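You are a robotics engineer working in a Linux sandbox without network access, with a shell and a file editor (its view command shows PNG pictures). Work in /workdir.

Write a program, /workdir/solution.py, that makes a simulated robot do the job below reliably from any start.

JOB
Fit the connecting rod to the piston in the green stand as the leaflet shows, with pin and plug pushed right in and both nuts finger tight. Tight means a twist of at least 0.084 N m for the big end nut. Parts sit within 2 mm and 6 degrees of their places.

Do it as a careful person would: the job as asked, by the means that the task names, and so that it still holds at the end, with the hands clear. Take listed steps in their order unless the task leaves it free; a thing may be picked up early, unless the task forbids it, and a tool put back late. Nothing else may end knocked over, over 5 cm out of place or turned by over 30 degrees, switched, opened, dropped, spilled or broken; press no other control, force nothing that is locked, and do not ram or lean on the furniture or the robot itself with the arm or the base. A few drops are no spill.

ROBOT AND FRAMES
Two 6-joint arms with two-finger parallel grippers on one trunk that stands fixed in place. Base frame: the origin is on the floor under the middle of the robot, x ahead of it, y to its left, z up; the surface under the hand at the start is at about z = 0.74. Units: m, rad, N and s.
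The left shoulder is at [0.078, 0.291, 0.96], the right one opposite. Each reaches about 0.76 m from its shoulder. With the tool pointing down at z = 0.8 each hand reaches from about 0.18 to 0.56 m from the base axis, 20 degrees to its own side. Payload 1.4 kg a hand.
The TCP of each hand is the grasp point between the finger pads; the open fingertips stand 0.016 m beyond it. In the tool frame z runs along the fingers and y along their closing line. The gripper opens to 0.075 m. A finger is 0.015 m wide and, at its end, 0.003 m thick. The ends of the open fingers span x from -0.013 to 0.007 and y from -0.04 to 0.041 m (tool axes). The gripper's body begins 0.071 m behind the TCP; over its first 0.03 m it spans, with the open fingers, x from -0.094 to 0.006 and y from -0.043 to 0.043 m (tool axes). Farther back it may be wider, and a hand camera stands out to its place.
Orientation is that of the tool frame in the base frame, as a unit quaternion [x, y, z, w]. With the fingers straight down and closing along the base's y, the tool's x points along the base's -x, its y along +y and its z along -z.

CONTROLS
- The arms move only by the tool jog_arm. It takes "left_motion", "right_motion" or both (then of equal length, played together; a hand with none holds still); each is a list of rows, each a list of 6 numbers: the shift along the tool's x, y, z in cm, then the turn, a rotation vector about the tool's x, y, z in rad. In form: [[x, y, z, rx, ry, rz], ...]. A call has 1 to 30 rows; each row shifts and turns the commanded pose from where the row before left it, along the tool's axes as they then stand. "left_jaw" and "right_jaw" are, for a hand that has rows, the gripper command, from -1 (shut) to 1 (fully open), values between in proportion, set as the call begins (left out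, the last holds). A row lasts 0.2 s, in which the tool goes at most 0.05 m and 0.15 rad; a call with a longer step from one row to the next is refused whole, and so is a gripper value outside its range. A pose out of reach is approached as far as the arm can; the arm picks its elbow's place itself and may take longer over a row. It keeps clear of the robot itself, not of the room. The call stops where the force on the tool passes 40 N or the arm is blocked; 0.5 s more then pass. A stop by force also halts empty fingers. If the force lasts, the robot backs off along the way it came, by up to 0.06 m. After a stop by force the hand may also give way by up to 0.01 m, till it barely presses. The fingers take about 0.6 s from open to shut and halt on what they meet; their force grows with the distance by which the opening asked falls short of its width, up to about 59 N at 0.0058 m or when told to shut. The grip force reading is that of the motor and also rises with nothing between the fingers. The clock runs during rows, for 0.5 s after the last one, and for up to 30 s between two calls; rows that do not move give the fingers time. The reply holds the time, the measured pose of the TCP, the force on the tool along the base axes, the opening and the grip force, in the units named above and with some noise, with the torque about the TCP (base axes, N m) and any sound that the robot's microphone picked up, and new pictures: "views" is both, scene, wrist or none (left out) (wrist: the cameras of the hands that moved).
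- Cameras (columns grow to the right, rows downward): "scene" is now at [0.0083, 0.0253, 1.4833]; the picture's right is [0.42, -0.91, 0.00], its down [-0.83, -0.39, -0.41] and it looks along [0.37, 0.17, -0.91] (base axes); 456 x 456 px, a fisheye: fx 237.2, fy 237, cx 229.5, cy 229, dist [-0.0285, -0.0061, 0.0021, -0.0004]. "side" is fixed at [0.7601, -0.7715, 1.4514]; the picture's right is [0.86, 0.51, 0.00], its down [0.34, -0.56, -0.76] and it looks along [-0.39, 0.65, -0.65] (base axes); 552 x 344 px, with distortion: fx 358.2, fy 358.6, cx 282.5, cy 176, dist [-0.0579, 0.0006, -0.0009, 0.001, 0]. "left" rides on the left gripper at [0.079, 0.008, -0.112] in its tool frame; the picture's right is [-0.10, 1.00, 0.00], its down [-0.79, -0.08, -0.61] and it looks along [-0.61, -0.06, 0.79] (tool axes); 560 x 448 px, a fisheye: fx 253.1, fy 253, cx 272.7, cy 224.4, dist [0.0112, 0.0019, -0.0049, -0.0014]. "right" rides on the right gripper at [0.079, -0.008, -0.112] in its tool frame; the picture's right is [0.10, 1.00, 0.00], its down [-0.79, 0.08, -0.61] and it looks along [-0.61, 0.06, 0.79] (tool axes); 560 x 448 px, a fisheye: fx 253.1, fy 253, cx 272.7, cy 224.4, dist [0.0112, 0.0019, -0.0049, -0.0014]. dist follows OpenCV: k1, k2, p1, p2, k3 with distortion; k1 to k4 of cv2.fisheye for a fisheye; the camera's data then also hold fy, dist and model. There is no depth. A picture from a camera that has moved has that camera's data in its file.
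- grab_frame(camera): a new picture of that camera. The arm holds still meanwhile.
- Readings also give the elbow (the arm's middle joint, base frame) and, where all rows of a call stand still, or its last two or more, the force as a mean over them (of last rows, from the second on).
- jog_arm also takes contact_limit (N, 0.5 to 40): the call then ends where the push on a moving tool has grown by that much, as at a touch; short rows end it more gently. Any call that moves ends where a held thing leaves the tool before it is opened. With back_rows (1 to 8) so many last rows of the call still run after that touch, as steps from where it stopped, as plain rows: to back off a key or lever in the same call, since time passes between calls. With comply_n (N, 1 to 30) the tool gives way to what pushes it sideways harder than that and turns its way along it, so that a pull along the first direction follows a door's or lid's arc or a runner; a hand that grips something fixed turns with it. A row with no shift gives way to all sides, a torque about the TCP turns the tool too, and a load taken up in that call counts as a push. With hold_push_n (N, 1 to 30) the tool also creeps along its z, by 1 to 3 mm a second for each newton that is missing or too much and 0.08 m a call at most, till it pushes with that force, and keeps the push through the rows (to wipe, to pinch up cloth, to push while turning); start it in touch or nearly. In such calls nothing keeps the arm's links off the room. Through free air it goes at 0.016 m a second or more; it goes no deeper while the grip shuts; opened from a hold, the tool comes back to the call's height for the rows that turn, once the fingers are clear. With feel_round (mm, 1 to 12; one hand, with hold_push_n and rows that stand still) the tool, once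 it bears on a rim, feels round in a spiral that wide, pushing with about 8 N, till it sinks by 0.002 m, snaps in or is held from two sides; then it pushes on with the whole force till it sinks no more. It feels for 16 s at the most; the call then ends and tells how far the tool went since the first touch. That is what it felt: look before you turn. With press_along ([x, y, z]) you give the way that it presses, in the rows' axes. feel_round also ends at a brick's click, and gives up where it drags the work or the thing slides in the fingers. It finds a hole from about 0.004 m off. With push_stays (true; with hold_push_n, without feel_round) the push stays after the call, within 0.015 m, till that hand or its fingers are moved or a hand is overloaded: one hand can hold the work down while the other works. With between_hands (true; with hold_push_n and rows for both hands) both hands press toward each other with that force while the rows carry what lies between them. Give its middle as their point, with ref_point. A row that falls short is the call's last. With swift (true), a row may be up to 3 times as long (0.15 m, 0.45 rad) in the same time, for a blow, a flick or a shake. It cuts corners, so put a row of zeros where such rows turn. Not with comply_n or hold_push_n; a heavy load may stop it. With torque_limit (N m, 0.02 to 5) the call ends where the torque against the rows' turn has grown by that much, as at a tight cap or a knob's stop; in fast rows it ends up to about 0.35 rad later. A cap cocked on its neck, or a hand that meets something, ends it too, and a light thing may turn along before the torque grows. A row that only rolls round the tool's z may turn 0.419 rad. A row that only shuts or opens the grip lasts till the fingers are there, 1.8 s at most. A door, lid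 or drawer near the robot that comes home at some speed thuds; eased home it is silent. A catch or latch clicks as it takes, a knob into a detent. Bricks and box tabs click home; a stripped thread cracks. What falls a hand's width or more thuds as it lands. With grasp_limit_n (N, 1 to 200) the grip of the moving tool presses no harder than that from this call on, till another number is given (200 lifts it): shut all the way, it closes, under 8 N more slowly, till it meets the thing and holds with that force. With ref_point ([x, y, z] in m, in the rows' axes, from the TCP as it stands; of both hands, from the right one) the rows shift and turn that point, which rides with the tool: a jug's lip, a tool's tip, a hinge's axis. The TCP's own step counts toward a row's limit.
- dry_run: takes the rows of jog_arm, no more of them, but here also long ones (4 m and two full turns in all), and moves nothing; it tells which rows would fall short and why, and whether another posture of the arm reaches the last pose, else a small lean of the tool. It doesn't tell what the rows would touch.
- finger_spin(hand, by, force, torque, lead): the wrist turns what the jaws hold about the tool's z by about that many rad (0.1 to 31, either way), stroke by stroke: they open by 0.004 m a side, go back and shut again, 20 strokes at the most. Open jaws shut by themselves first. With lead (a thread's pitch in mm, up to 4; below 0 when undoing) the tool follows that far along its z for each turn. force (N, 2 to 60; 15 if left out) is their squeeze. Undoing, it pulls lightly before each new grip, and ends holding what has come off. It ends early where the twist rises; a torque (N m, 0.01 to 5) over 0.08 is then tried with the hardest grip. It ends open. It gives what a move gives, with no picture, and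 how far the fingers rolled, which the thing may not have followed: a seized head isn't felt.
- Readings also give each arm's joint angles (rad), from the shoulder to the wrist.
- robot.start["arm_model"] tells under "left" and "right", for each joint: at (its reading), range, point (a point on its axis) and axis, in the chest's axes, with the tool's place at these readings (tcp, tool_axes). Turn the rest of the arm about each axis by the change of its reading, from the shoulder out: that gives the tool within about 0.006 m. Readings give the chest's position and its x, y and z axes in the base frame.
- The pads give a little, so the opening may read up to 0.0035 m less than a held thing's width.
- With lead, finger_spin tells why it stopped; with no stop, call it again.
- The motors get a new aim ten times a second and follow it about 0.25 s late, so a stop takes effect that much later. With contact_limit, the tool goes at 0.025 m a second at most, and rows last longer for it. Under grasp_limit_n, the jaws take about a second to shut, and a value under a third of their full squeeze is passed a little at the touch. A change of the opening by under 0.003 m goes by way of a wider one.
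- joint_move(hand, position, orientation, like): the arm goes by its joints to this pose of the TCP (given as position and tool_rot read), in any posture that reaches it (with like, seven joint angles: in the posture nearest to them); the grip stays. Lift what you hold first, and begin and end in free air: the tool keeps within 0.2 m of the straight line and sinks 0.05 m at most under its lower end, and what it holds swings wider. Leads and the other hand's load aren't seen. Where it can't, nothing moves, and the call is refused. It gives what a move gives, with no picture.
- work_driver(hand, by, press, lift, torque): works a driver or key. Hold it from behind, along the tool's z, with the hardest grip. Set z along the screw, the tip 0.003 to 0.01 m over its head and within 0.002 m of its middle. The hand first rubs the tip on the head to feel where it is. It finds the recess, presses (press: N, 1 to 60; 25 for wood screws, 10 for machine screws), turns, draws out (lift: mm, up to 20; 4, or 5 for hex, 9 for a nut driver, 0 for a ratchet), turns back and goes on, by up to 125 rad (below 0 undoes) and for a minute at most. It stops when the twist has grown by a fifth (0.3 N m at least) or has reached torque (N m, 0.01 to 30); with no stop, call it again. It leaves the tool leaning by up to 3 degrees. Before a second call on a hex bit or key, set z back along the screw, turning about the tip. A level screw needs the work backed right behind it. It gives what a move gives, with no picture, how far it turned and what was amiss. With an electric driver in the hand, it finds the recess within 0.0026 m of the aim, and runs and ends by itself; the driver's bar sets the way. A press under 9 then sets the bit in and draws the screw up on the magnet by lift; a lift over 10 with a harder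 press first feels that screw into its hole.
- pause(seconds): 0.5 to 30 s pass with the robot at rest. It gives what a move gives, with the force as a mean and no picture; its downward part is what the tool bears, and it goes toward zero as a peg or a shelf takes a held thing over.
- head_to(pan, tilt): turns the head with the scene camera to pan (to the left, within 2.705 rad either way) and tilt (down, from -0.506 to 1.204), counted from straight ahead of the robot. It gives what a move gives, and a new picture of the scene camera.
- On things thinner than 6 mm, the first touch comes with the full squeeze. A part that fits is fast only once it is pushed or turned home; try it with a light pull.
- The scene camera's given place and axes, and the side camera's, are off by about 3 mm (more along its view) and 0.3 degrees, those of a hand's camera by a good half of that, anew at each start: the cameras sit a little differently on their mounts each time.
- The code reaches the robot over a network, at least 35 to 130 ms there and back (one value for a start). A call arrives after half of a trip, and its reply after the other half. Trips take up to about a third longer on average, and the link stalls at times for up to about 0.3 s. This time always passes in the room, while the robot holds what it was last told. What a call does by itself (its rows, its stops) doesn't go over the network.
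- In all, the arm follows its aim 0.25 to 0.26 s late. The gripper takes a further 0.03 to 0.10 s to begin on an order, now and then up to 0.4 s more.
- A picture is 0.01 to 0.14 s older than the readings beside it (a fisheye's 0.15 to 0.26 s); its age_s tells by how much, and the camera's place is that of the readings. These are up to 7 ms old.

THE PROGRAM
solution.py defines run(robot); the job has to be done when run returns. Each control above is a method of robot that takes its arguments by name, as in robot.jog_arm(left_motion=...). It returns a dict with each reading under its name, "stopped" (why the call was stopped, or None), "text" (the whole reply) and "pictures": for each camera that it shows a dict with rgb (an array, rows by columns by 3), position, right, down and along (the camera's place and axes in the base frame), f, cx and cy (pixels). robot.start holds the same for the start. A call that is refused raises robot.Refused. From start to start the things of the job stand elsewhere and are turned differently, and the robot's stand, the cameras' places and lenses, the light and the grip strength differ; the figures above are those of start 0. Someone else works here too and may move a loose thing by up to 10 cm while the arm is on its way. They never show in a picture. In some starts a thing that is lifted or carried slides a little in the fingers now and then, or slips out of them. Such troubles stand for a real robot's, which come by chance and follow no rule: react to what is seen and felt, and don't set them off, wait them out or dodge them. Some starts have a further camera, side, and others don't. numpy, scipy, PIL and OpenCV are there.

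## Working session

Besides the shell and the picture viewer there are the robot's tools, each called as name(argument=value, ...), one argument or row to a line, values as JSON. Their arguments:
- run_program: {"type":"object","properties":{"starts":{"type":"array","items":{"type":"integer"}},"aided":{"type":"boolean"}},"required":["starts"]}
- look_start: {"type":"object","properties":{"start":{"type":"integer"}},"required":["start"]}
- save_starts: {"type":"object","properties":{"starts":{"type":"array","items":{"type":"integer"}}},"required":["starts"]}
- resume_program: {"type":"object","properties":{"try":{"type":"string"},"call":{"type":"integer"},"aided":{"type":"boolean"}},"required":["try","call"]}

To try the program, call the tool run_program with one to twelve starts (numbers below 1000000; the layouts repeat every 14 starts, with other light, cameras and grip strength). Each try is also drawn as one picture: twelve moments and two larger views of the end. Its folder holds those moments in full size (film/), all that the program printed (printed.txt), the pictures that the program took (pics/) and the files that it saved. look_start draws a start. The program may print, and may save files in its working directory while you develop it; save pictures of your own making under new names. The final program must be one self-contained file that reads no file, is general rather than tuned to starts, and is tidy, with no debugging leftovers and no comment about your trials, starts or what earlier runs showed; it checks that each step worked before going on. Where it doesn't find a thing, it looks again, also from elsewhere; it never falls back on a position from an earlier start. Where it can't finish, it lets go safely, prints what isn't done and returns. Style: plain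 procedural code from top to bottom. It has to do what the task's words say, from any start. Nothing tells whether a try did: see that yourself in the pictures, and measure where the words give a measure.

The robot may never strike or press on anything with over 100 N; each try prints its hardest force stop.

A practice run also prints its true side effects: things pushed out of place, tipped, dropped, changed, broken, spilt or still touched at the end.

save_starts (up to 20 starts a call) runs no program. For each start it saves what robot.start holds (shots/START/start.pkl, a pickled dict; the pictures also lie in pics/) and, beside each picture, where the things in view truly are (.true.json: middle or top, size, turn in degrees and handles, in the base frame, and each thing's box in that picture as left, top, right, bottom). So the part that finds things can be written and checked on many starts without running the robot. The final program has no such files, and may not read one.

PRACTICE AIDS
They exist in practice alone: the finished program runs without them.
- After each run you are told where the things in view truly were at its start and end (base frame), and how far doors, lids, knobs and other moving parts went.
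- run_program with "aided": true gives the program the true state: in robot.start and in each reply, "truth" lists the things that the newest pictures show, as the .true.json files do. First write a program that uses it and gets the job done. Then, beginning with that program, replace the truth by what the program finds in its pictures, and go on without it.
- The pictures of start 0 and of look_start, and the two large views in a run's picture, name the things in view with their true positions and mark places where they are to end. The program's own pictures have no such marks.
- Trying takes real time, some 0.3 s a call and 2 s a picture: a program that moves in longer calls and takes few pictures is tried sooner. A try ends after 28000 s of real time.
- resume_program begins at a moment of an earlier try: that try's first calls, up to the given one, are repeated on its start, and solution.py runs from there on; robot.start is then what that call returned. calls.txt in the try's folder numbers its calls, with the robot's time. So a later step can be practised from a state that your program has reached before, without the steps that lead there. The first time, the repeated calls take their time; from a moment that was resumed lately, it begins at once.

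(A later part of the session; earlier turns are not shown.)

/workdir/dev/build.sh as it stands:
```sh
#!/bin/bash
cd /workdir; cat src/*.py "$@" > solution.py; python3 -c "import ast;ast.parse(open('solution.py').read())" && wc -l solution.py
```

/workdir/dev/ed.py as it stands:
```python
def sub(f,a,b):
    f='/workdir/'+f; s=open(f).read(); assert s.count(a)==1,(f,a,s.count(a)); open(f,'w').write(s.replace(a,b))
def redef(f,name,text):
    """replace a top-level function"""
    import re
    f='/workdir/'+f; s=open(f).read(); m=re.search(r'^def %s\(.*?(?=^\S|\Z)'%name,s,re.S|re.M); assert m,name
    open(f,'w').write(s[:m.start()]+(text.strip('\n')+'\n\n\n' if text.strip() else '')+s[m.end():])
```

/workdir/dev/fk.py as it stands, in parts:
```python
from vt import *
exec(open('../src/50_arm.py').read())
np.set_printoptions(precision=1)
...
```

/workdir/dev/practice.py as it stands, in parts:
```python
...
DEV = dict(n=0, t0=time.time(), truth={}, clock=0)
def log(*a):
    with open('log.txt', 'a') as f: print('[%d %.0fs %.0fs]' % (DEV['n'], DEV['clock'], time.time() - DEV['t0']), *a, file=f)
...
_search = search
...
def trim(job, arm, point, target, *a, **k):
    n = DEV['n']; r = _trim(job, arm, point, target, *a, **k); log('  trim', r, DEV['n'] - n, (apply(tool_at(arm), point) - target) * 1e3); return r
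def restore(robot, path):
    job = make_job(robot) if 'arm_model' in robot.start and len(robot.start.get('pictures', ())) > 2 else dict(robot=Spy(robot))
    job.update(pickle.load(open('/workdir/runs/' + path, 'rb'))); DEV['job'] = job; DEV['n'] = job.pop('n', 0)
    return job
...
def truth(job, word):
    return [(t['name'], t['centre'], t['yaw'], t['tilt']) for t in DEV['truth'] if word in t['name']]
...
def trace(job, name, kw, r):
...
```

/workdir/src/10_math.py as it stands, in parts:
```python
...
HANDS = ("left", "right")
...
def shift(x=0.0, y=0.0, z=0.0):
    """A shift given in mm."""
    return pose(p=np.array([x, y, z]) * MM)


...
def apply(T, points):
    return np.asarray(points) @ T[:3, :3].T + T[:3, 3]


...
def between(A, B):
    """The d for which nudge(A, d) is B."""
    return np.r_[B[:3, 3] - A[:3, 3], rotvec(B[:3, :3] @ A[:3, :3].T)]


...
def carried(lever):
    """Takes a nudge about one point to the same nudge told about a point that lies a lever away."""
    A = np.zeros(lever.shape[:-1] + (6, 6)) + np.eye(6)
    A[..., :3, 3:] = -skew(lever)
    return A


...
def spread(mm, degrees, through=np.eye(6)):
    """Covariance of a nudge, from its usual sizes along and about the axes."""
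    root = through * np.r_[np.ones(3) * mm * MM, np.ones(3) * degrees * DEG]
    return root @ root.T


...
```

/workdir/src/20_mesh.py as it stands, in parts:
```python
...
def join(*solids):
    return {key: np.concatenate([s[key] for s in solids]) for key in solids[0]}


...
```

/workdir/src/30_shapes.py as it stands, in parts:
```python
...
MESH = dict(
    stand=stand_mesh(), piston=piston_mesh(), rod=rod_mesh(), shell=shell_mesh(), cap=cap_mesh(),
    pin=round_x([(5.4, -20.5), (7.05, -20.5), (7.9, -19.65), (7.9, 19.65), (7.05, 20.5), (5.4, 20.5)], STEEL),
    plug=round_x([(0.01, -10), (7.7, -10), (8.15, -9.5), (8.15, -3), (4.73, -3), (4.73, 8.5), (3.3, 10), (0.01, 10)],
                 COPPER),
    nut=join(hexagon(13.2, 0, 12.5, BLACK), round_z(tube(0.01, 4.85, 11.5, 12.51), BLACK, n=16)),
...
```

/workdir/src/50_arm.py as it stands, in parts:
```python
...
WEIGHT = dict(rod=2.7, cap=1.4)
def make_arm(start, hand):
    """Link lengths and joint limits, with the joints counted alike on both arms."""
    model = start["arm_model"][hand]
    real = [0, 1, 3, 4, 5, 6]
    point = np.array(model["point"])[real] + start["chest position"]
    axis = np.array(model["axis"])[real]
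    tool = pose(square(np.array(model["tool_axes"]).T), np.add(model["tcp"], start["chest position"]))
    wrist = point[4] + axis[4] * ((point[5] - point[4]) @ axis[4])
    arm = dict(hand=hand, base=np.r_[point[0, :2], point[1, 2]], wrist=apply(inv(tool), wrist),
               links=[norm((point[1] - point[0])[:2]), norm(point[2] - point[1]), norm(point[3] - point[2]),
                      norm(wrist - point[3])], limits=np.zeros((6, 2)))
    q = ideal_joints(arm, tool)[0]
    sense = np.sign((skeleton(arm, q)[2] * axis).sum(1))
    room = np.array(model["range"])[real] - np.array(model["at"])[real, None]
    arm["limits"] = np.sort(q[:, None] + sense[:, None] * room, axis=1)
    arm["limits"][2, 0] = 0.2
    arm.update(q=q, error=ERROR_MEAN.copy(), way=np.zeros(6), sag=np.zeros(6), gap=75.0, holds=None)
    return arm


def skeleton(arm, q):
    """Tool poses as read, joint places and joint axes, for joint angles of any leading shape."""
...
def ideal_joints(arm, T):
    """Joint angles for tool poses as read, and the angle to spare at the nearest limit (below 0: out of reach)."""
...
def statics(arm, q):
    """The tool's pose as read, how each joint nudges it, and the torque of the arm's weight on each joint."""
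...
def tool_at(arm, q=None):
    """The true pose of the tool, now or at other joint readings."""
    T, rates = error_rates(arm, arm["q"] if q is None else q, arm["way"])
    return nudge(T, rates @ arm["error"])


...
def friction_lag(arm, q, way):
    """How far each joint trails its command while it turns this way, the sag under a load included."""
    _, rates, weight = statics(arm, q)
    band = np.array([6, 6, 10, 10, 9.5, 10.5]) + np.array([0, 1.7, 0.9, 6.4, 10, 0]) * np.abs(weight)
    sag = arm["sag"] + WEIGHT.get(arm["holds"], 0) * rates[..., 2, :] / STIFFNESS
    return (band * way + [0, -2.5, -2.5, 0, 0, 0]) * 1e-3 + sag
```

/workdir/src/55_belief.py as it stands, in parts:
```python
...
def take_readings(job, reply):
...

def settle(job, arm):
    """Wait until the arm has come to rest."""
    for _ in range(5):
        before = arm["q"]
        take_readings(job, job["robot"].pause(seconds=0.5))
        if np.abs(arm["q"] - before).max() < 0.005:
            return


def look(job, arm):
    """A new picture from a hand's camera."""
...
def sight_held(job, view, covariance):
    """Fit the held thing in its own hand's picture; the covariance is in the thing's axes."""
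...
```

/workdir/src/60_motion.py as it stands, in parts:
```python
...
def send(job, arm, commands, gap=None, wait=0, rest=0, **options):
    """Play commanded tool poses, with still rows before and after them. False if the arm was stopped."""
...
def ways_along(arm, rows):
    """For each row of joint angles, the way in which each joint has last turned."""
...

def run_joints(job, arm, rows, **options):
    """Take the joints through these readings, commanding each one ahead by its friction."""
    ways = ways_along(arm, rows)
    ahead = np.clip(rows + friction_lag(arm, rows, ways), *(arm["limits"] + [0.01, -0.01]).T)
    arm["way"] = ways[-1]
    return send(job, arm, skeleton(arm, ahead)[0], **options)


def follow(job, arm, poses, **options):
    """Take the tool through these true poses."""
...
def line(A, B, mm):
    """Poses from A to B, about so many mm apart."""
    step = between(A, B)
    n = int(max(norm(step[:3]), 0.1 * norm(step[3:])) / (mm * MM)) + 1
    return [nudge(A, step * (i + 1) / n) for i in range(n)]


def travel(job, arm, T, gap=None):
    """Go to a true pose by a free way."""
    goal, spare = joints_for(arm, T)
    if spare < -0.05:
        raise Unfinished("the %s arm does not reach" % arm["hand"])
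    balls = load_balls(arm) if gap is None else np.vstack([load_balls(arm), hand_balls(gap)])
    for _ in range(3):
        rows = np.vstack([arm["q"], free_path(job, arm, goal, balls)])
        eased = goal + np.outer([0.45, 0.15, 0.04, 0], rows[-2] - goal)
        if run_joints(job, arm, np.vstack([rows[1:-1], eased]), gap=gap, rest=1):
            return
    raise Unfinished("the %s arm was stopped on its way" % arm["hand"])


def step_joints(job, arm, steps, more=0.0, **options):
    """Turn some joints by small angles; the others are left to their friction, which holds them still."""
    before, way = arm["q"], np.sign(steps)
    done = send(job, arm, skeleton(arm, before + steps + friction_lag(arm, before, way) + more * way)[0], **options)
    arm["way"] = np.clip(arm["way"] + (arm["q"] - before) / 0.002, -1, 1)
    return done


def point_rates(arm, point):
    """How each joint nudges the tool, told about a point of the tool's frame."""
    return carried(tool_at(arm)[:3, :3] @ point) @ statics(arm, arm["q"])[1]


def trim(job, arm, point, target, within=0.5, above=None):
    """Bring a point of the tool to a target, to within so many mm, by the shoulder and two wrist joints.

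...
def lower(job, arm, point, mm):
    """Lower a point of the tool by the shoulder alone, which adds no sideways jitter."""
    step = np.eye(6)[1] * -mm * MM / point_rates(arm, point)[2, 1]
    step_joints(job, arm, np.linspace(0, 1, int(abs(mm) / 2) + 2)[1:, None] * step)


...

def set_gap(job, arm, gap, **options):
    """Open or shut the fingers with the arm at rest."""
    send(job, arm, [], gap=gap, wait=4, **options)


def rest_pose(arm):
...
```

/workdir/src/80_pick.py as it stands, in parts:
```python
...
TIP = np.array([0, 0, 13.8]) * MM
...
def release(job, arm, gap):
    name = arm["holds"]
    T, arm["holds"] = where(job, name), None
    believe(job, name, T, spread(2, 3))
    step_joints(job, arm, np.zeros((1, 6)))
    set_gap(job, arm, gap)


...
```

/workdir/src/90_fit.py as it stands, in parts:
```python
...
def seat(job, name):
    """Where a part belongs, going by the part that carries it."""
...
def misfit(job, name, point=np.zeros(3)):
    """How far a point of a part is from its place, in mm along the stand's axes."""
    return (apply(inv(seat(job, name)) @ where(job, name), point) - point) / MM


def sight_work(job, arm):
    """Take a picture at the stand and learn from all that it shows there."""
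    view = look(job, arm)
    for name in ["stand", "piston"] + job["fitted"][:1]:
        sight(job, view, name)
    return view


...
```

```bash
cd /workdir; d=$(ls -d runs/* | tail -1); echo $d; cat $d/log.txt; cat $d/trace.txt | cut -d'|' -f1-3; head -3 $d/calls.txt; wc -l $d/calls.txt
```

```text
runs/012_start0
137 j6 l tip -3.7 3.6 122.7 | dq 1 -25 -14 62 3 -0 | e 5 -56 -30 -40 -3 12 
138 p0 l tip -3.9 3.8 122.6 | dq 1 -1 -1 4 3 1 | e 4 -55 -29 -44 -5 11 
139 p0 l tip -3.8 3.8 122.9 | dq 1 -1 1 -1 2 -0 | e 4 -54 -30 -43 -7 11 
140 j2 l tip -3.6 3.7 122.9 | dq -0 1 -3 2 -2 0 | e 4 -55 -27 -38 -5 11 
141 j2 l tip -3.4 3.6 123.8 | dq -0 -1 -1 0 1 7 | e 4 -54 -26 -30 -6 4 
142 j2 l tip -4.9 4.6 122.3 | dq -1 -1 1 10 -1 1 | e 5 -53 -27 -31 -5 3 
143 j2 l tip -5.9 5.8 120.8 | dq 1 -1 1 8 2 1 | e 4 -53 -28 -32 -7 2 
144 j2 l tip -6.2 6.1 121.2 | dq 0 -2 -1 6 1 -1 | e 4 -51 -27 -29 -8 4 
145 j2 l tip -6.4 5.9 121.2 | dq -1 -0 0 0 -0 -0 | e 4 -51 -28 -21 -7 4 
146 j2 l tip -6.4 6.2 121.3 | dq 0 0 -2 5 -1 -0 | e 4 -51 -25 -18 -7 4 
147 j2 l tip -6.9 6.1 121.2 | dq -1 -0 -2 5 1 2 | e 5 -51 -23 -15 -7 2 
148 p0 l tip -7.0 6.1 121.2 | dq -0 -0 -0 1 -1 -2 | e 5 -51 -23 -16 -6 4 
149 j2 l tip -6.9 6.4 121.3 | dq 1 -1 1 -1 2 2 | e 4 -50 -25 -23 -8 2 
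150 j2 l tip -6.8 6.5 121.4 | dq 0 0 -1 1 -1 -2 | e 4 -50 -24 -32 -7 3 
151 j2 l tip -6.7 6.6 121.6 | dq 0 -0 -0 0 0 0 | e 4 -49 -24 -40 -7 3 
152 j2 l tip -6.6 6.7 122.0 | dq -0 0 -3 4 -3 -2 | e 4 -50 -21 -52 -4 5 
153 j2 l tip -6.6 6.5 122.2 | dq 0 -1 1 -1 2 -0 | e 4 -49 -22 -59 -6 5 
154 j2 l tip -6.5 6.4 122.4 | dq -0 -0 2 -5 -0 4 | e 4 -49 -24 -62 -6 2 
155 j2 l tip -5.7 5.8 123.6 | dq 0 1 -5 2 -1 -3 | e 4 -49 -19 -72 -5 5 
156 j2 l tip -5.6 5.2 124.0 | dq -0 -1 3 -6 2 1 | e 4 -48 -22 -74 -7 5 
157 j2 l tip -3.7 4.2 126.6 | dq 0 -0 0 -14 -2 -0 | e 4 -48 -22 -68 -6 5 
158 p0 l tip -3.6 4.2 126.8 | dq 0 -0 -1 1 0 0 | e 4 -48 -22 -69 -6 5 
159 j2 l tip -3.7 4.1 127.0 | dq -0 -0 -0 1 -0 -0 | e 4 -47 -22 -61 -6 5 
160 j2 l tip -3.5 4.3 127.1 | dq 1 -0 -0 0 0 0 | e 4 -47 -21 -53 -6 4 
161 j2 l tip -3.8 3.7 127.1 | dq -1 0 -0 0 -0 1 | e 5 -47 -21 -46 -6 3 
162 j2 l tip -3.7 3.9 127.2 | dq 1 -1 1 -1 1 -2 | e 4 -46 -22 -37 -7 5 
163 p0 l tip -3.7 3.9 127.4 | dq 0 -0 -0 1 0 0 | e 4 -46 -22 -37 -7 5 
164 j2 l tip -3.6 4.1 127.6 | dq -0 0 -1 2 -2 1 | e 4 -54 -20 -39 -6 5 
165 j2 l tip -3.1 3.5 132.4 | dq -0 -8 -0 1 0 1 | e 4 -54 -20 -40 -6 4 
166 j2 l tip -2.2 3.1 137.8 | dq 1 -10 0 -1 3 1 | e 3 -52 -20 -40 -9 3 
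167 j2 l tip -2.6 3.2 138.3 | dq -0 -2 2 1 -0 -0 | e 3 -58 -22 -40 -8 3 
168 j2 l tip -1.7 2.5 146.5 | dq 1 -14 -1 2 1 -2 | e 3 -51 -21 -43 -9 5 
169 j2 l tip -1.3 2.5 150.2 | dq 0 -6 -1 2 -2 -2 | e 3 -53 -19 -45 -7 6 
170 j2 l tip -0.9 2.1 154.4 | dq -0 -8 2 -3 -0 1 | e 3 -54 -21 -42 -7 5 
171 j2 l tip -0.4 1.6 160.1 | dq 0 -10 1 -3 0 -0 | e 3 -52 -22 -39 -7 5 
172 p0 l tip -0.3 1.7 160.3 | dq 0 -0 -0 1 0 0 | e 2 -51 -22 -40 -8 5 
173 j2 l tip -0.2 1.9 160.2 | dq 0 0 0 -1 0 0 | e 2 -43 -22 -39 -8 4 
174 j2 l tip -0.3 1.7 160.2 | dq -1 1 -1 1 -1 2 | e 3 -36 -21 -40 -7 2 
175 j2 l tip -0.3 1.8 160.0 | dq 0 0 1 -1 0 0 | e 3 -28 -22 -39 -7 2 
176 j2 l tip -0.5 1.4 159.9 | dq -0 -0 -1 2 2 -2 | e 3 -20 -21 -42 -9 4 
177 j2 l tip -0.5 1.4 159.8 | dq -1 1 -1 1 -2 0 | e 3 -13 -20 -43 -7 4 
178 j2 l tip -0.5 1.5 159.6 | dq 0 0 1 -1 0 0 | e 3 -5 -20 -42 -7 3 
179 j2 l tip -0.4 1.5 159.4 | dq 0 0 0 -1 1 2 | e 3 2 -21 -41 -8 1 
180 p0 l tip -0.4 1.5 159.3 | dq 0 0 0 -0 0 0 | e 3 2 -21 -40 -8 1 
181 j2 l tip -0.8 2.0 158.4 | dq 1 0 -2 9 1 -3 | e 2 -6 -18 -49 -9 4 
182 j2 l tip -1.0 1.7 158.6 | dq -1 0 -1 1 -1 -0 | e 3 -14 -17 -50 -8 4 
183 j2 l tip -0.8 2.0 158.9 | dq 0 -1 3 -5 -1 2 | e 3 -21 -21 -45 -8 2 
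184 p0 l tip -0.8 1.9 158.9 | dq -0 0 -0 0 -0 -0 | e 3 -21 -20 -45 -7 3 
185 j2 l tip -0.8 1.8 158.8 | dq 1 0 -2 4 3 -2 | e 2 -21 -18 -50 -5 5 
186 j2 l tip -1.4 0.7 158.8 | dq -3 0 2 -5 -2 2 | e 5 -22 -20 -45 4 3 
187 j2 l tip -1.3 -0.1 158.4 | dq 2 0 -2 4 10 -0 | e 3 -22 -18 -49 -0 3 
188 j2 l tip -1.3 -0.7 158.4 | dq -0 1 -1 -0 1 -1 | e 4 -22 -17 -49 5 4 
189 j2 l tip -1.7 -2.0 158.0 | dq 0 -1 2 -1 10 -1 | e 3 -22 -19 -48 1 4 
190 j2 l tip -2.0 -2.6 158.0 | dq -1 0 -1 0 -0 1 | e 4 -22 -18 -48 7 3 
191 p0 l tip -1.9 -2.6 158.1 | dq 0 0 -1 0 0 0 | e 4 -22 -17 -48 7 3 
192 j2 l tip -1.6 -2.3 158.1 | dq 2 -0 1 -2 3 0 | e 3 -22 -18 -47 -2 3 
193 j2 l tip -1.8 -2.5 158.2 | dq -0 -0 -2 4 0 -1 | e 3 -21 -16 -51 -8 4 
194 j2 l tip -2.1 -2.9 158.2 | dq -1 0 -0 1 -1 -1 | e 4 -22 -16 -51 -13 5 
195 j2 l tip -1.8 -1.9 158.2 | dq 2 -1 3 -2 2 1 | e 2 -20 -19 -49 -21 4 
196 j2 l tip -1.8 -1.9 158.3 | dq -1 0 0 -1 -4 -1 | e 3 -21 -19 -48 -23 4 
197 j2 l tip -1.2 -1.1 158.4 | dq 2 -0 0 -1 2 1 | e 1 -20 -19 -47 -31 3 
198 j2 l tip -1.3 -0.6 158.6 | dq -1 0 -2 3 -5 -1 | e 2 -20 -18 -51 -32 4 
199 p0 l tip -1.3 -0.5 158.6 | dq 0 -0 0 -0 0 0 | e 2 -20 -18 -51 -32 4 
200 j2 l tip -1.4 -0.7 158.6 | dq -0 0 -0 0 -0 -0 | e 2 -20 -18 -51 -26 4 
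201 j2 l tip -1.2 -0.6 158.7 | dq 0 0 -1 0 0 0 | e 2 -20 -17 -51 -20 4 
202 j2 l tip -1.6 -1.2 158.5 | dq -1 0 0 -1 -0 1 | e 3 -21 -17 -51 -14 3 
203 p0 l tip -1.6 -1.2 158.4 | dq 0 0 0 -0 0 0 | e 3 -21 -17 -50 -14 3 
1 0.8 s joint_move
2 1.5 s joint_move
3 6.7 s jog_arm
203 runs/012_start0/calls.txtcat: runs/012_start0/log.txt: No such file or directory
```

```bash
cd /workdir; cat > dev/x4.py <<'EOF'
@guarded
def run(robot):
    job = restore(robot, '011_start0/ck_hover.pkl')
    for h in HANDS: job[h]['sag'] = np.zeros(6)
    arm = job['left']
    def raw():
        r = DEV['last']; log(*[' '.join('%.4f' % x for x in r['left_' + k]) + ' |' for k in ('position', 'tool_rot', 'joint angles')], ' '.join('%.4f' % x for x in arm['q']))
    T0 = shift(z=30) @ tool_at(arm)
    follow(job, arm, line(tool_at(arm), T0, 3))
    for _ in range(6): take_readings(job, job['robot'].pause(seconds=0.5)); raw()
    qc = ideal_joints(arm, arm['command'])[0]
    for n in (4, -7, 3):
        for _ in range(abs(n)):
            qc[4] += 0.006 * np.sign(n); send(job, arm, skeleton(arm, qc[None])[0], rest=1); raw()
EOF
dev/build.sh dev/practice.py dev/x4.py
```

```text
1550 solution.py
```

resume_program(
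  try="011_start0",
  call=136,
  aided=true,
)

```text
start 0: the program ran to its end; ended at 250 s after 21 calls; force stops 0; side effects: cr rod is still touched; picture: runs/013_start0/film.png
truly, at the start (base frame, m): connecting rod middle [0.432, 0.104, 0.749], turned -76.0 degrees; gudgeon pin middle [0.45, -0.119, 0.758], turned -76.0 degrees; pin plug middle [0.462, -0.163, 0.758], turned -76.0 degrees; bearing shell middle [0.437, -0.025, 0.75], turned 27.0 degrees; rod cap middle [0.402, 0.307, 0.752], turned -13.0 degrees; big end nut middle [0.645, -0.196, 0.746], turned 20.0 degrees; big end nut middle [0.617, -0.313, 0.746], turned 2.0 degrees; engine piston middle [0.57, 0.0, 0.781], turned -90.0 degrees; pin block middle [0.462, -0.167, 0.747], turned -76.0 degrees
truly, at the end (base frame, m): connecting rod middle [0.567, 0.001, 0.904], turned 88.0 degrees; gudgeon pin middle [0.45, -0.119, 0.758], turned -76.0 degrees; pin plug middle [0.462, -0.163, 0.758], turned -76.0 degrees; bearing shell middle [0.437, -0.025, 0.75], turned 27.0 degrees; big end nut middle [0.645, -0.196, 0.746], turned 20.0 degrees; big end nut middle [0.617, -0.313, 0.746], turned 2.0 degrees; engine piston middle [0.57, 0.0, 0.781], turned -90.0 degrees; pin block middle [0.462, -0.167, 0.747], turned -76.0 degrees; leaflet middle [0.798, -0.243, 0.873], turned -93.0 degrees
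```

```bash
cd /workdir; d=$(ls -d runs/* | tail -1); echo $d; cat $d/log.txt
```

```text
runs/013_start0
[138 231s 6s] 0.5578 0.0057 0.8837 | 0.0210 0.8520 0.0220 0.5230 | 0.6810 0.7120 0.0000 1.5990 -0.1570 2.1820 0.2950 | -0.6810 0.7125 1.3587 0.0844 -0.6108 -0.2962
[139 232s 8s] 0.5580 0.0057 0.8840 | 0.0220 0.8520 0.0220 0.5230 | 0.6810 0.7120 0.0000 1.5990 -0.1570 2.1820 0.2950 | -0.6806 0.7122 1.3579 0.0848 -0.6095 -0.2939
[140 233s 9s] 0.5581 0.0056 0.8843 | 0.0210 0.8520 0.0220 0.5230 | 0.6810 0.7120 0.0000 1.5990 -0.1570 2.1820 0.2950 | -0.6808 0.7124 1.3562 0.0869 -0.6106 -0.2960
[141 234s 11s] 0.5581 0.0055 0.8847 | 0.0210 0.8510 0.0210 0.5240 | 0.6810 0.7120 0.0000 1.5990 -0.1570 2.1820 0.2950 | -0.6808 0.7108 1.3597 0.0810 -0.6099 -0.2949
[142 236s 12s] 0.5583 0.0055 0.8851 | 0.0210 0.8510 0.0220 0.5240 | 0.6810 0.7100 0.0000 1.5970 -0.1550 2.1820 0.2950 | -0.6811 0.7114 1.3568 0.0842 -0.6117 -0.2944
[143 236s 13s] 0.5584 0.0053 0.8854 | 0.0210 0.8510 0.0210 0.5240 | 0.6810 0.7100 0.0000 1.5970 -0.1550 2.1820 0.2950 | -0.6808 0.7108 1.3567 0.0841 -0.6098 -0.2948
[144 238s 14s] 0.5584 0.0052 0.8855 | 0.0200 0.8510 0.0220 0.5240 | 0.6810 0.7100 0.0000 1.5970 -0.1550 2.1820 0.2950 | -0.6816 0.7118 1.3541 0.0871 -0.6132 -0.2967
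[145 238s 15s] 0.5584 0.0049 0.8858 | 0.0210 0.8510 0.0210 0.5250 | 0.6810 0.7100 0.0000 1.5970 -0.1550 2.1820 0.2950 | -0.6817 0.7107 1.3564 0.0828 -0.6111 -0.2943
[146 239s 17s] 0.5580 0.0033 0.8853 | 0.0240 0.8520 0.0160 0.5230 | 0.6810 0.7100 0.0000 1.5950 -0.1550 2.1690 0.2950 | -0.6810 0.7101 1.3569 0.0834 -0.5981 -0.2944
[147 240s 18s] 0.5579 0.0016 0.8850 | 0.0260 0.8530 0.0120 0.5210 | 0.6810 0.7100 0.0000 1.5950 -0.1550 2.1590 0.2950 | -0.6808 0.7111 1.3532 0.0877 -0.5880 -0.2959
[148 241s 20s] 0.5576 0.0011 0.8853 | 0.0270 0.8520 0.0110 0.5220 | 0.6820 0.7090 0.0000 1.5950 -0.1550 2.1590 0.2950 | -0.6817 0.7096 1.3571 0.0814 -0.5871 -0.2935
[149 242s 21s] 0.5581 0.0016 0.8855 | 0.0270 0.8520 0.0110 0.5220 | 0.6810 0.7090 0.0000 1.5950 -0.1550 2.1570 0.2950 | -0.6802 0.7095 1.3566 0.0815 -0.5858 -0.2925
[150 243s 22s] 0.5582 0.0016 0.8859 | 0.0260 0.8520 0.0120 0.5220 | 0.6810 0.7090 0.0000 1.5950 -0.1550 2.1590 0.2930 | -0.6808 0.7099 1.3536 0.0852 -0.5889 -0.2941
[151 244s 23s] 0.5584 0.0018 0.8862 | 0.0260 0.8520 0.0130 0.5220 | 0.6810 0.7090 0.0000 1.5930 -0.1550 2.1610 0.2930 | -0.6807 0.7102 1.3517 0.0876 -0.5905 -0.2934
[152 245s 24s] 0.5585 0.0022 0.8864 | 0.0260 0.8520 0.0130 0.5230 | 0.6810 0.7090 0.0000 1.5950 -0.1550 2.1610 0.2930 | -0.6802 0.7091 1.3544 0.0838 -0.5906 -0.2920
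[153 246s 26s] 0.5588 0.0038 0.8871 | 0.0230 0.8510 0.0160 0.5240 | 0.6810 0.7090 0.0000 1.5930 -0.1550 2.1710 0.2930 | -0.6797 0.7077 1.3554 0.0840 -0.5989 -0.2936
[154 247s 27s] 0.5590 0.0040 0.8873 | 0.0230 0.8510 0.0170 0.5240 | 0.6810 0.7090 0.0000 1.5930 -0.1540 2.1710 0.2930 | -0.6796 0.7082 1.3535 0.0860 -0.6004 -0.2929
[155 248s 28s] 0.5589 0.0037 0.8876 | 0.0220 0.8510 0.0170 0.5240 | 0.6810 0.7090 0.0000 1.5930 -0.1540 2.1730 0.2930 | -0.6804 0.7083 1.3519 0.0883 -0.6021 -0.2954
[156 249s 29s] 0.5590 0.0036 0.8878 | 0.0230 0.8510 0.0170 0.5250 | 0.6810 0.7070 0.0000 1.5930 -0.1550 2.1730 0.2930 | -0.6805 0.7080 1.3531 0.0850 -0.6017 -0.2924
[157 250s 30s] 0.5592 0.0038 0.8880 | 0.0230 0.8510 0.0170 0.5250 | 0.6810 0.7070 0.0000 1.5930 -0.1550 2.1730 0.2910 | -0.6799 0.7077 1.3528 0.0854 -0.6012 -0.2920
```

```bash
cd /workdir; python3 - <<'EOF'
exec(open('dev/ed.py').read())
sub('src/50_arm.py','''    sag = arm["sag"] + WEIGHT''','''    sag = WEIGHT''')
sub('src/50_arm.py','way=np.zeros(6), sag=np.zeros(6), gap','way=np.zeros(6), gap')
redef('src/55_belief.py','settle','')
sub('src/55_belief.py','    settle(job, arm)\n','')
f='src/60_motion.py'
redef(f,'run_joints','''
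def run_joints(job, arm, rows, **options):
    """Take the joints through these readings, commanding each one ahead by its friction, and bring them to rest."""
    ways = ways_along(arm, rows)
    arm["way"] = ways[-1]
    rows, ways = np.vstack([rows, [rows[-1]] * 4]), np.vstack([ways, [ways[-1]] * 3, np.zeros(6)])
    ahead = np.clip(rows + friction_lag(arm, rows, ways), *(arm["limits"] + [0.01, -0.01]).T)
    return send(job, arm, skeleton(arm, ahead)[0], **options)
''')
sub(f,'eased]), gap=gap, rest=1)','eased]), gap=gap)')
redef(f,'step_joints','''
def step_joints(job, arm, steps, more=0.0, **options):
    """Turn some joints by small angles; the others are left to their friction, which holds them still."""
    before, way = arm["q"], np.sign(steps)
    commands = skeleton(arm, before + steps + friction_lag(arm, before, way) + more * way)[0]
    done = send(job, arm, commands, **{"rest": 1, **options})
    turned = arm["q"] - before
    arm["way"] = np.clip(arm["way"] + turned * ((way[-1] != 0) | (np.abs(turned) > 0.006)) / 0.002, -1, 1)
    return done


def relax(job, arm, **options):
    """Let the arm stay where it is without pushing."""
    step_joints(job, arm, np.zeros((1, 6)), **options)
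''')
redef(f,'set_gap','''
def set_gap(job, arm, gap, **options):
    """Open or shut the fingers with the arm at rest."""
    relax(job, arm, gap=gap, rest=5, **options)
''')
sub('src/80_pick.py','''    step_joints(job, arm, np.zeros((1, 6)))
    set_gap''','''    relax(job, arm)
    set_gap''')
open('src/90_fit.py','a').write('''def sink(job, arm, point, entry, depth, offsets):
    """Lower the held part through a narrow entry, both heights in mm over its seat.

    Where it lands on an edge, it is lifted and tried at the next of the sideways offsets."""
    name = arm["holds"]
    for x, y in offsets:
        tip = apply(arm["grip"], point)
        trim(job, arm, tip, apply(seat(job, name) @ shift(x, y, entry), point), above=3)
        lower(job, arm, tip, misfit(job, name, point)[2] - depth)
        log('sink', x, y, misfit(job, name, point))
        if misfit(job, name, point)[2] < max(entry - 3.5, (entry + depth) / 2):
            return True
    return False


''')
EOF
cat > dev/x4.py <<'EOF'
@guarded
def run(robot):
    job = restore(robot, '011_start0/ck_hover.pkl')
    arm = job['left']
    eye, sh = np.zeros(3), np.array([0, 0, 0.09])
    sink(job, arm, eye, 26, 19, [(0, 0), (1.5, 0), (-1.5, 0)])
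    relax(job, arm); sight_held(job, sight_work(job, arm), spread(0.5, 1)); log(misfit(job, 'rod'), misfit(job, 'rod', sh))
    sink(job, arm, sh, 13, 3, [(0, y) for y in (0, 1, -1, 2, -2)])
    lower(job, arm, TIP, misfit(job, 'rod')[2] + 3)
    relax(job, arm); sight_held(job, sight_work(job, arm), spread(0.5, 1)); log(misfit(job, 'rod'), misfit(job, 'rod', sh), truth(job, 'connecting'))
EOF
dev/build.sh dev/practice.py dev/x4.py; cat > dev/last.sh <<'EOF'
#!/bin/bash
cd /workdir; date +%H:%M; n=$(ls runs | tail -1 | cut -c1-3)
for d in runs/${n}_*; do echo == $d; [ "$1" == t ] && sort -s -n -k1,1 <(cat $d/trace.txt) <(sed 's/^\[//' $d/log.txt) || grep -v "${1:-survey}" $d/log.txt; done
EOF
chmod +x dev/last.sh
```

```text
1559 solution.py
```

resume_program(
  try="011_start0",
  call=136,
  aided=true,
)

```text
start 0: the program ran to its end; ended at 261 s after 31 calls; force stops 0; side effects: cr rod is still touched; picture: runs/014_start0/film.png
truly, at the start (base frame, m): connecting rod middle [0.432, 0.104, 0.749], turned -76.0 degrees; gudgeon pin middle [0.45, -0.119, 0.758], turned -76.0 degrees; pin plug middle [0.462, -0.163, 0.758], turned -76.0 degrees; bearing shell middle [0.437, -0.025, 0.75], turned 27.0 degrees; rod cap middle [0.402, 0.307, 0.752], turned -13.0 degrees; big end nut middle [0.645, -0.196, 0.746], turned 20.0 degrees; big end nut middle [0.617, -0.313, 0.746], turned 2.0 degrees; engine piston middle [0.57, 0.0, 0.781], turned -90.0 degrees; pin block middle [0.462, -0.167, 0.747], turned -76.0 degrees
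truly, at the end (base frame, m): connecting rod middle [0.571, 0.001, 0.862], turned 89.0 degrees; gudgeon pin middle [0.45, -0.119, 0.758], turned -76.0 degrees; pin plug middle [0.462, -0.163, 0.758], turned -76.0 degrees; bearing shell middle [0.437, -0.025, 0.75], turned 27.0 degrees; big end nut middle [0.645, -0.196, 0.746], turned 20.0 degrees; big end nut middle [0.617, -0.313, 0.746], turned 2.0 degrees; engine piston middle [0.569, 0.0, 0.781], turned -90.0 degrees; pin block middle [0.462, -0.167, 0.747], turned -76.0 degrees; leaflet middle [0.798, -0.243, 0.873], turned -93.0 degrees
```

```bash
cd /workdir; dev/last.sh t
```

```text
16:07
== runs/014_start0
137 j2 l tip -0.1 0.3 117.6 | dq -1 -1 -3 -7 -3 -4 | e 1 -21 -12 -81 -10 5 | g 18.2 29 | F -1 0 -3
138 j2 l tip -0.3 -0.7 116.7 | dq -2 3 2 -9 0 2 | e 2 6 -17 -72 -28 -2 | g 18.2 29 | F -2 1 -2
139 j2 l tip 0.5 -0.5 118.0 | dq 0 -0 -1 -3 -3 -1 | e -0 -21 -14 -77 -31 1 | g 18.2 29 | F -1 0 -2
140 j2 l tip 1.3 -0.7 119.5 | dq -1 0 -1 -6 -8 -1 | e 1 -21 -14 -71 -27 1 | g 18.2 29 | F -0 1 -4
140 231s 6s]   trim True 4 [ 0.6 -0.9  4. ]
141 j7 l tip 0.3 -0.2 113.1 | dq -1 11 1 -3 -0 3 | e 1 13 -16 -41 -12 -2 | g 18.2 30 | F -0 0 -2
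141 233s 9s] sink 0 0 [-0.7 -0.  23.6]
142 j2 l tip 0.5 -0.1 115.0 | dq -1 -3 1 -2 -4 -1 | e 1 -50 -16 -74 -29 2 | g 18.2 29 | F 2 -1 -5
143 j2 l tip 1.3 0.6 115.6 | dq -1 1 -2 -4 -10 -2 | e 1 -54 -13 -74 -23 2 | g 18.2 29 | F 1 -1 -4
144 j2 l tip 1.4 0.5 116.0 | dq 0 -1 0 -1 2 -0 | e -0 -54 -16 -74 -14 1 | g 18.2 29 | F 2 -2 -4
145 j2 l tip 1.9 0.7 117.4 | dq 1 -3 2 -3 2 2 | e -1 -54 -17 -73 -14 -2 | g 18.2 29 | F 1 -1 -4
146 j2 l tip 2.8 -0.9 118.4 | dq -1 1 -1 -10 1 0 | e 1 -23 -14 -66 3 0 | g 18.2 29 | F 0 -2 -3
147 j2 l tip 2.5 0.5 117.6 | dq 1 -0 1 3 -2 0 | e -1 -21 -16 -23 -10 0 | g 18.2 29 | F 1 -0 -3
148 j2 l tip 2.0 0.5 116.5 | dq 0 1 -2 10 3 -0 | e -0 -22 -13 -29 1 1 | g 18.2 29 | F 1 0 -3
149 j2 l tip 2.2 -0.3 116.5 | dq 2 -1 -1 3 11 -1 | e -2 -50 -14 -70 -6 1 | g 18.2 29 | F 2 -1 -4
150 j2 l tip 2.3 0.2 116.6 | dq 1 -1 1 -1 1 0 | e -1 -52 -16 -44 -13 -0 | g 18.2 29 | F 1 -1 -5
151 j2 l tip 2.4 0.1 116.7 | dq -0 0 -1 1 -0 -0 | e 0 -55 -14 -45 -12 0 | g 18.2 29 | F 2 -1 -4
152 j2 l tip 2.3 -0.0 117.0 | dq -1 0 -1 -0 -4 -1 | e 1 -58 -15 -44 -8 1 | g 18.2 29 | F 2 -0 -5
152 244s 23s]   trim True 11 [ 0.3 -0.2  1.6]
153 j6 l tip 1.1 -0.3 112.0 | dq -1 8 2 -4 2 2 | e 1 12 -17 -41 -14 -1 | g 18.2 29 | F -1 2 -2
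153 246s 25s] sink 1.5 0 [ 0.5 -0.4 23.5]
154 j2 l tip -1.2 -0.4 115.9 | dq -1 -13 1 24 4 1 | e 1 -51 -16 -28 1 -0 | g 18.2 29 | F 2 -2 -4
155 j2 l tip -1.1 0.3 115.3 | dq -1 0 -1 -0 -7 -1 | e 1 -52 -14 -70 -22 2 | g 18.2 29 | F 1 -1 -5
156 j2 l tip -0.2 -0.6 118.3 | dq 1 -4 1 -7 1 -1 | e -1 -49 -16 -65 -14 1 | g 18.2 29 | F 3 -1 -4
157 j2 l tip -0.5 -0.3 116.9 | dq 1 1 -1 2 3 0 | e -1 -23 -14 -69 -15 -0 | g 18.2 29 | F 1 -1 -4
157 250s 30s]   trim True 4 [ 0.1 -0.3  1.6]
158 j6 l tip -0.6 0.2 112.1 | dq -0 10 -1 -3 -3 1 | e 0 10 -14 -42 -9 -0 | g 18.2 29 | F -1 0 -1
158 252s 33s] sink -1.5 0 [-1.6  0.4 23.7]
159 j2 l tip -0.3 0.1 114.0 | dq 0 -2 2 -3 1 1 | e -0 -19 -17 -41 -14 -0 | g 18.2 29 | F 0 0 -3
160 252s 36s]   fit ['stand'] 0.73 [-1.1 -2.4  0.3 -2.7  0.5 -4.8]
160 252s 36s]   fit ['piston'] 0.66 [-0.5 -0.5 -0.  -0.9  0.9  0.4]
160 252s 36s]   fit ['rod'] 0.57 [ 0.1  0.1  0.   0.2 -1.2 -2.6]
160 252s 36s] [-0.5  2.4 24.3] [-0.6  1.2 24.3]
161 j2 l tip 0.8 0.8 105.4 | dq -1 21 -3 -16 -1 -2 | e 1 6 -12 -71 5 3 | g 18.2 29 | F -1 0 -1
162 j2 l tip 0.9 1.0 105.8 | dq 1 -1 2 -3 1 -1 | e -1 -20 -17 -69 -13 2 | g 18.2 29 | F 0 -1 -3
163 j2 l tip 1.7 0.3 106.5 | dq 0 1 -0 -7 1 -0 | e -0 7 -15 -67 -13 1 | g 18.2 29 | F -1 0 -2
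163 256s 42s]   trim True 3 [ 0.4 -0.2  4.1]
164 j9 l tip 1.0 1.5 99.0 | dq 1 14 1 -4 2 3 | e -1 17 -16 -40 -14 -2 | g 18.2 29 | F -2 1 -1
164 258s 45s] sink 0 0 [0.1 0.6 9.5]
165 j8 l tip 1.0 1.4 98.5 | dq -1 2 -2 1 -2 0 | e 1 26 -13 -45 -10 0 | g 18.2 29 | F -4 2 2
166 j2 l tip 1.0 1.1 99.9 | dq -1 -3 2 -2 -1 -1 | e 1 -19 -16 -42 -12 2 | g 18.2 29 | F -1 0 -2
167 261s 52s]   fit ['stand'] 0.73 [-0.4 -0.1  0.   0.1  0.3  0.9]
167 261s 52s]   fit ['piston'] 0.68 [-0.3 -0.1  0.2 -0.3 -0.2  0. ]
167 261s 52s]   fit ['rod'] 0.66 [ -0.    0.3  -0.    5.9  -0.4 -13.4]
167 261s 52s] [ 0.1  1.9 10.4] [ 0.1  0.1 10.4] [('connecting rod', [0.571, 0.001, 0.862], 89.0, 2)]
```

```bash
cd /workdir; cat > dev/x4.py <<'EOF'
@guarded
def run(robot):
    job = restore(robot, '011_start0/ck_cal.pkl')
    arm = job['right']; solid = join(MESH['stand'], MESH['piston']); stand = job['at']['stand']
    relax(job, arm); way = arm['way'].copy(); err = arm['error'].copy()
    qc = ideal_joints(arm, arm['command'])[0]
    def truly():
        arm['error'] = err.copy()
        v = look(job, arm); T, info, sc = _search(v, solid, stand, spread(3, 0.5), [])
        return T, info, arm['q'].copy()
    for j, st, ns in ((0, 0.003, (5, -10, 5)), (1, 0.012, (4, -8, 4)), (4, 0.007, (4, -8, 4)), (3, 0.012, (3, -6, 3))):
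        T0, _, q0 = truly()
        for n in ns:
            for _ in range(abs(n)):
                qc[j] += st * np.sign(n); send(job, arm, skeleton(arm, qc[None])[0], rest=3)
                T, info, q = truly(); Tt, rates, _ = statics(arm, q); H = -(carried(stand[:3, 3] - Tt[:3, 3]) @ rates)[:, j]
                d = H @ info @ between(T0, T) / (H @ info @ H)
                log('J%d e %.1f read %.1f true-read %.1f' % (j + 1, (qc - q)[j] * 1e3, (q - q0)[j] * 1e3, d * 1e3), (between(T0, T) - H * d) * 1e3)
EOF
dev/build.sh dev/practice.py dev/x4.py
```

```text
1567 solution.py
```

resume_program(
  try="011_start0",
  call=72,
  aided=true,
)

```text
start 0: the program ran to its end; ended at 281 s after 133 calls; force stops 0; side effects: none; picture: runs/015_start0/film.png
truly, at the start (base frame, m): connecting rod middle [0.432, 0.104, 0.749], turned -76.0 degrees; gudgeon pin middle [0.45, -0.119, 0.758], turned -76.0 degrees; pin plug middle [0.462, -0.163, 0.758], turned -76.0 degrees; bearing shell middle [0.437, -0.025, 0.75], turned 27.0 degrees; rod cap middle [0.402, 0.307, 0.752], turned -13.0 degrees; big end nut middle [0.645, -0.196, 0.746], turned 20.0 degrees; big end nut middle [0.617, -0.313, 0.746], turned 2.0 degrees; engine piston middle [0.57, 0.0, 0.781], turned -90.0 degrees; pin block middle [0.462, -0.167, 0.747], turned -76.0 degrees
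truly, at the end (base frame, m): connecting rod middle [0.432, 0.104, 0.749], turned -76.0 degrees; gudgeon pin middle [0.45, -0.119, 0.758], turned -76.0 degrees; pin plug middle [0.462, -0.163, 0.758], turned -76.0 degrees; bearing shell middle [0.437, -0.025, 0.75], turned 27.0 degrees; rod cap middle [0.402, 0.307, 0.752], turned -13.0 degrees; big end nut middle [0.645, -0.196, 0.746], turned 20.0 degrees; big end nut middle [0.617, -0.313, 0.746], turned 2.0 degrees; engine piston middle [0.57, 0.0, 0.781], turned -90.0 degrees; pin block middle [0.462, -0.167, 0.747], turned -76.0 degrees; leaflet middle [0.798, -0.243, 0.873], turned -93.0 degrees
```

```bash
cd /workdir; dev/last.sh | cut -d']' -f2 | cut -d'[' -f1 | paste - - 
```

```text
16:14	== runs/015_start0
 J1 e 3.7 read 0.7 true-read -0.3 	 J1 e 3.3 read 4.2 true-read -0.0 
 J1 e 6.1 read 4.4 true-read -0.9 	 J1 e 5.7 read 7.8 true-read -0.6 
 J1 e 3.5 read 12.9 true-read -0.3 	 J1 e 1.0 read 12.5 true-read 0.2 
 J1 e 1.0 read 9.5 true-read 2.6 	 J1 e -0.3 read 7.7 true-read 3.9 
 J1 e -1.7 read 6.2 true-read 4.8 	 J1 e -4.1 read 5.5 true-read 5.3 
 J1 e -4.1 read 2.6 true-read 5.6 	 J1 e -4.0 read -0.5 true-read 5.1 
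 J1 e -3.7 read -3.9 true-read 5.4 	 J1 e -6.1 read -4.4 true-read 5.7 
 J1 e -4.4 read -9.2 true-read 5.1 	 J1 e -1.6 read -9.0 true-read 4.6 
 J1 e -0.7 read -6.9 true-read 3.1 	 J1 e 1.3 read -5.9 true-read 2.4 
 J1 e 2.6 read -4.1 true-read 0.1 	 J1 e 4.5 read -3.1 true-read -0.7 
 J2 e 10.7 read 0.2 true-read -0.9 	 J2 e 21.0 read 1.9 true-read -1.5 
 J2 e 19.4 read 15.5 true-read -2.0 	 J2 e 22.2 read 24.7 true-read -1.3 
 J2 e 10.6 read 24.3 true-read -0.6 	 J2 e -1.3 read 24.2 true-read 0.5 
 J2 e -12.6 read 23.5 true-read 1.2 	 J2 e -23.5 read 22.4 true-read 1.7 
 J2 e -23.8 read 10.7 true-read 1.5 	 J2 e -21.6 read -3.5 true-read 1.3 
 J2 e -20.0 read -17.1 true-read 1.1 	 J2 e -19.9 read -29.2 true-read 1.0 
 J2 e -8.4 read -28.7 true-read 0.2 	 J2 e 3.2 read -28.3 true-read -1.1 
 J2 e 14.8 read -27.9 true-read -1.2 	 J2 e 24.7 read -25.8 true-read -2.1 
 J5 e 8.5 read -1.7 true-read -3.0 	 J5 e 11.4 read 2.4 true-read -1.4 
 J5 e 21.1 read -0.4 true-read -4.7 	 J5 e 10.4 read 17.3 true-read -2.4 
 J5 e 2.3 read 18.4 true-read -0.3 	 J5 e -3.8 read 17.5 true-read -2.3 
 J5 e -7.6 read 14.3 true-read 0.8 	 J5 e -5.5 read 5.2 true-read -1.5 
 J5 e -11.7 read 4.4 true-read 0.9 	 J5 e -5.8 read -8.5 true-read -1.2 
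 J5 e -10.5 read -10.8 true-read 1.1 	 J5 e -7.5 read -20.8 true-read -1.2 
 J5 e -0.5 read -20.7 true-read 0.6 	 J5 e 7.0 read -21.2 true-read -2.6 
 J5 e 7.4 read -14.6 true-read -2.3 	 J5 e 7.7 read -7.9 true-read -3.4 
 J4 e 8.8 read 2.8 true-read -1.6 	 J4 e 10.1 read 13.4 true-read -1.6 
 J4 e 13.5 read 22.0 true-read -0.3 	 J4 e 1.8 read 21.7 true-read 0.2 
 J4 e -9.8 read 21.4 true-read 0.5 	 J4 e -15.4 read 14.9 true-read -0.0 
 J4 e -24.8 read 12.4 true-read 0.5 	 J4 e -17.6 read -6.9 true-read -0.3 
 J4 e -17.1 read -19.4 true-read -0.5 	 J4 e -4.3 read -20.2 true-read -0.3 
 J4 e 10.2 read -22.7 true-read -1.2 	 J4 e 19.9 read -20.4 true-read -1.2 
```

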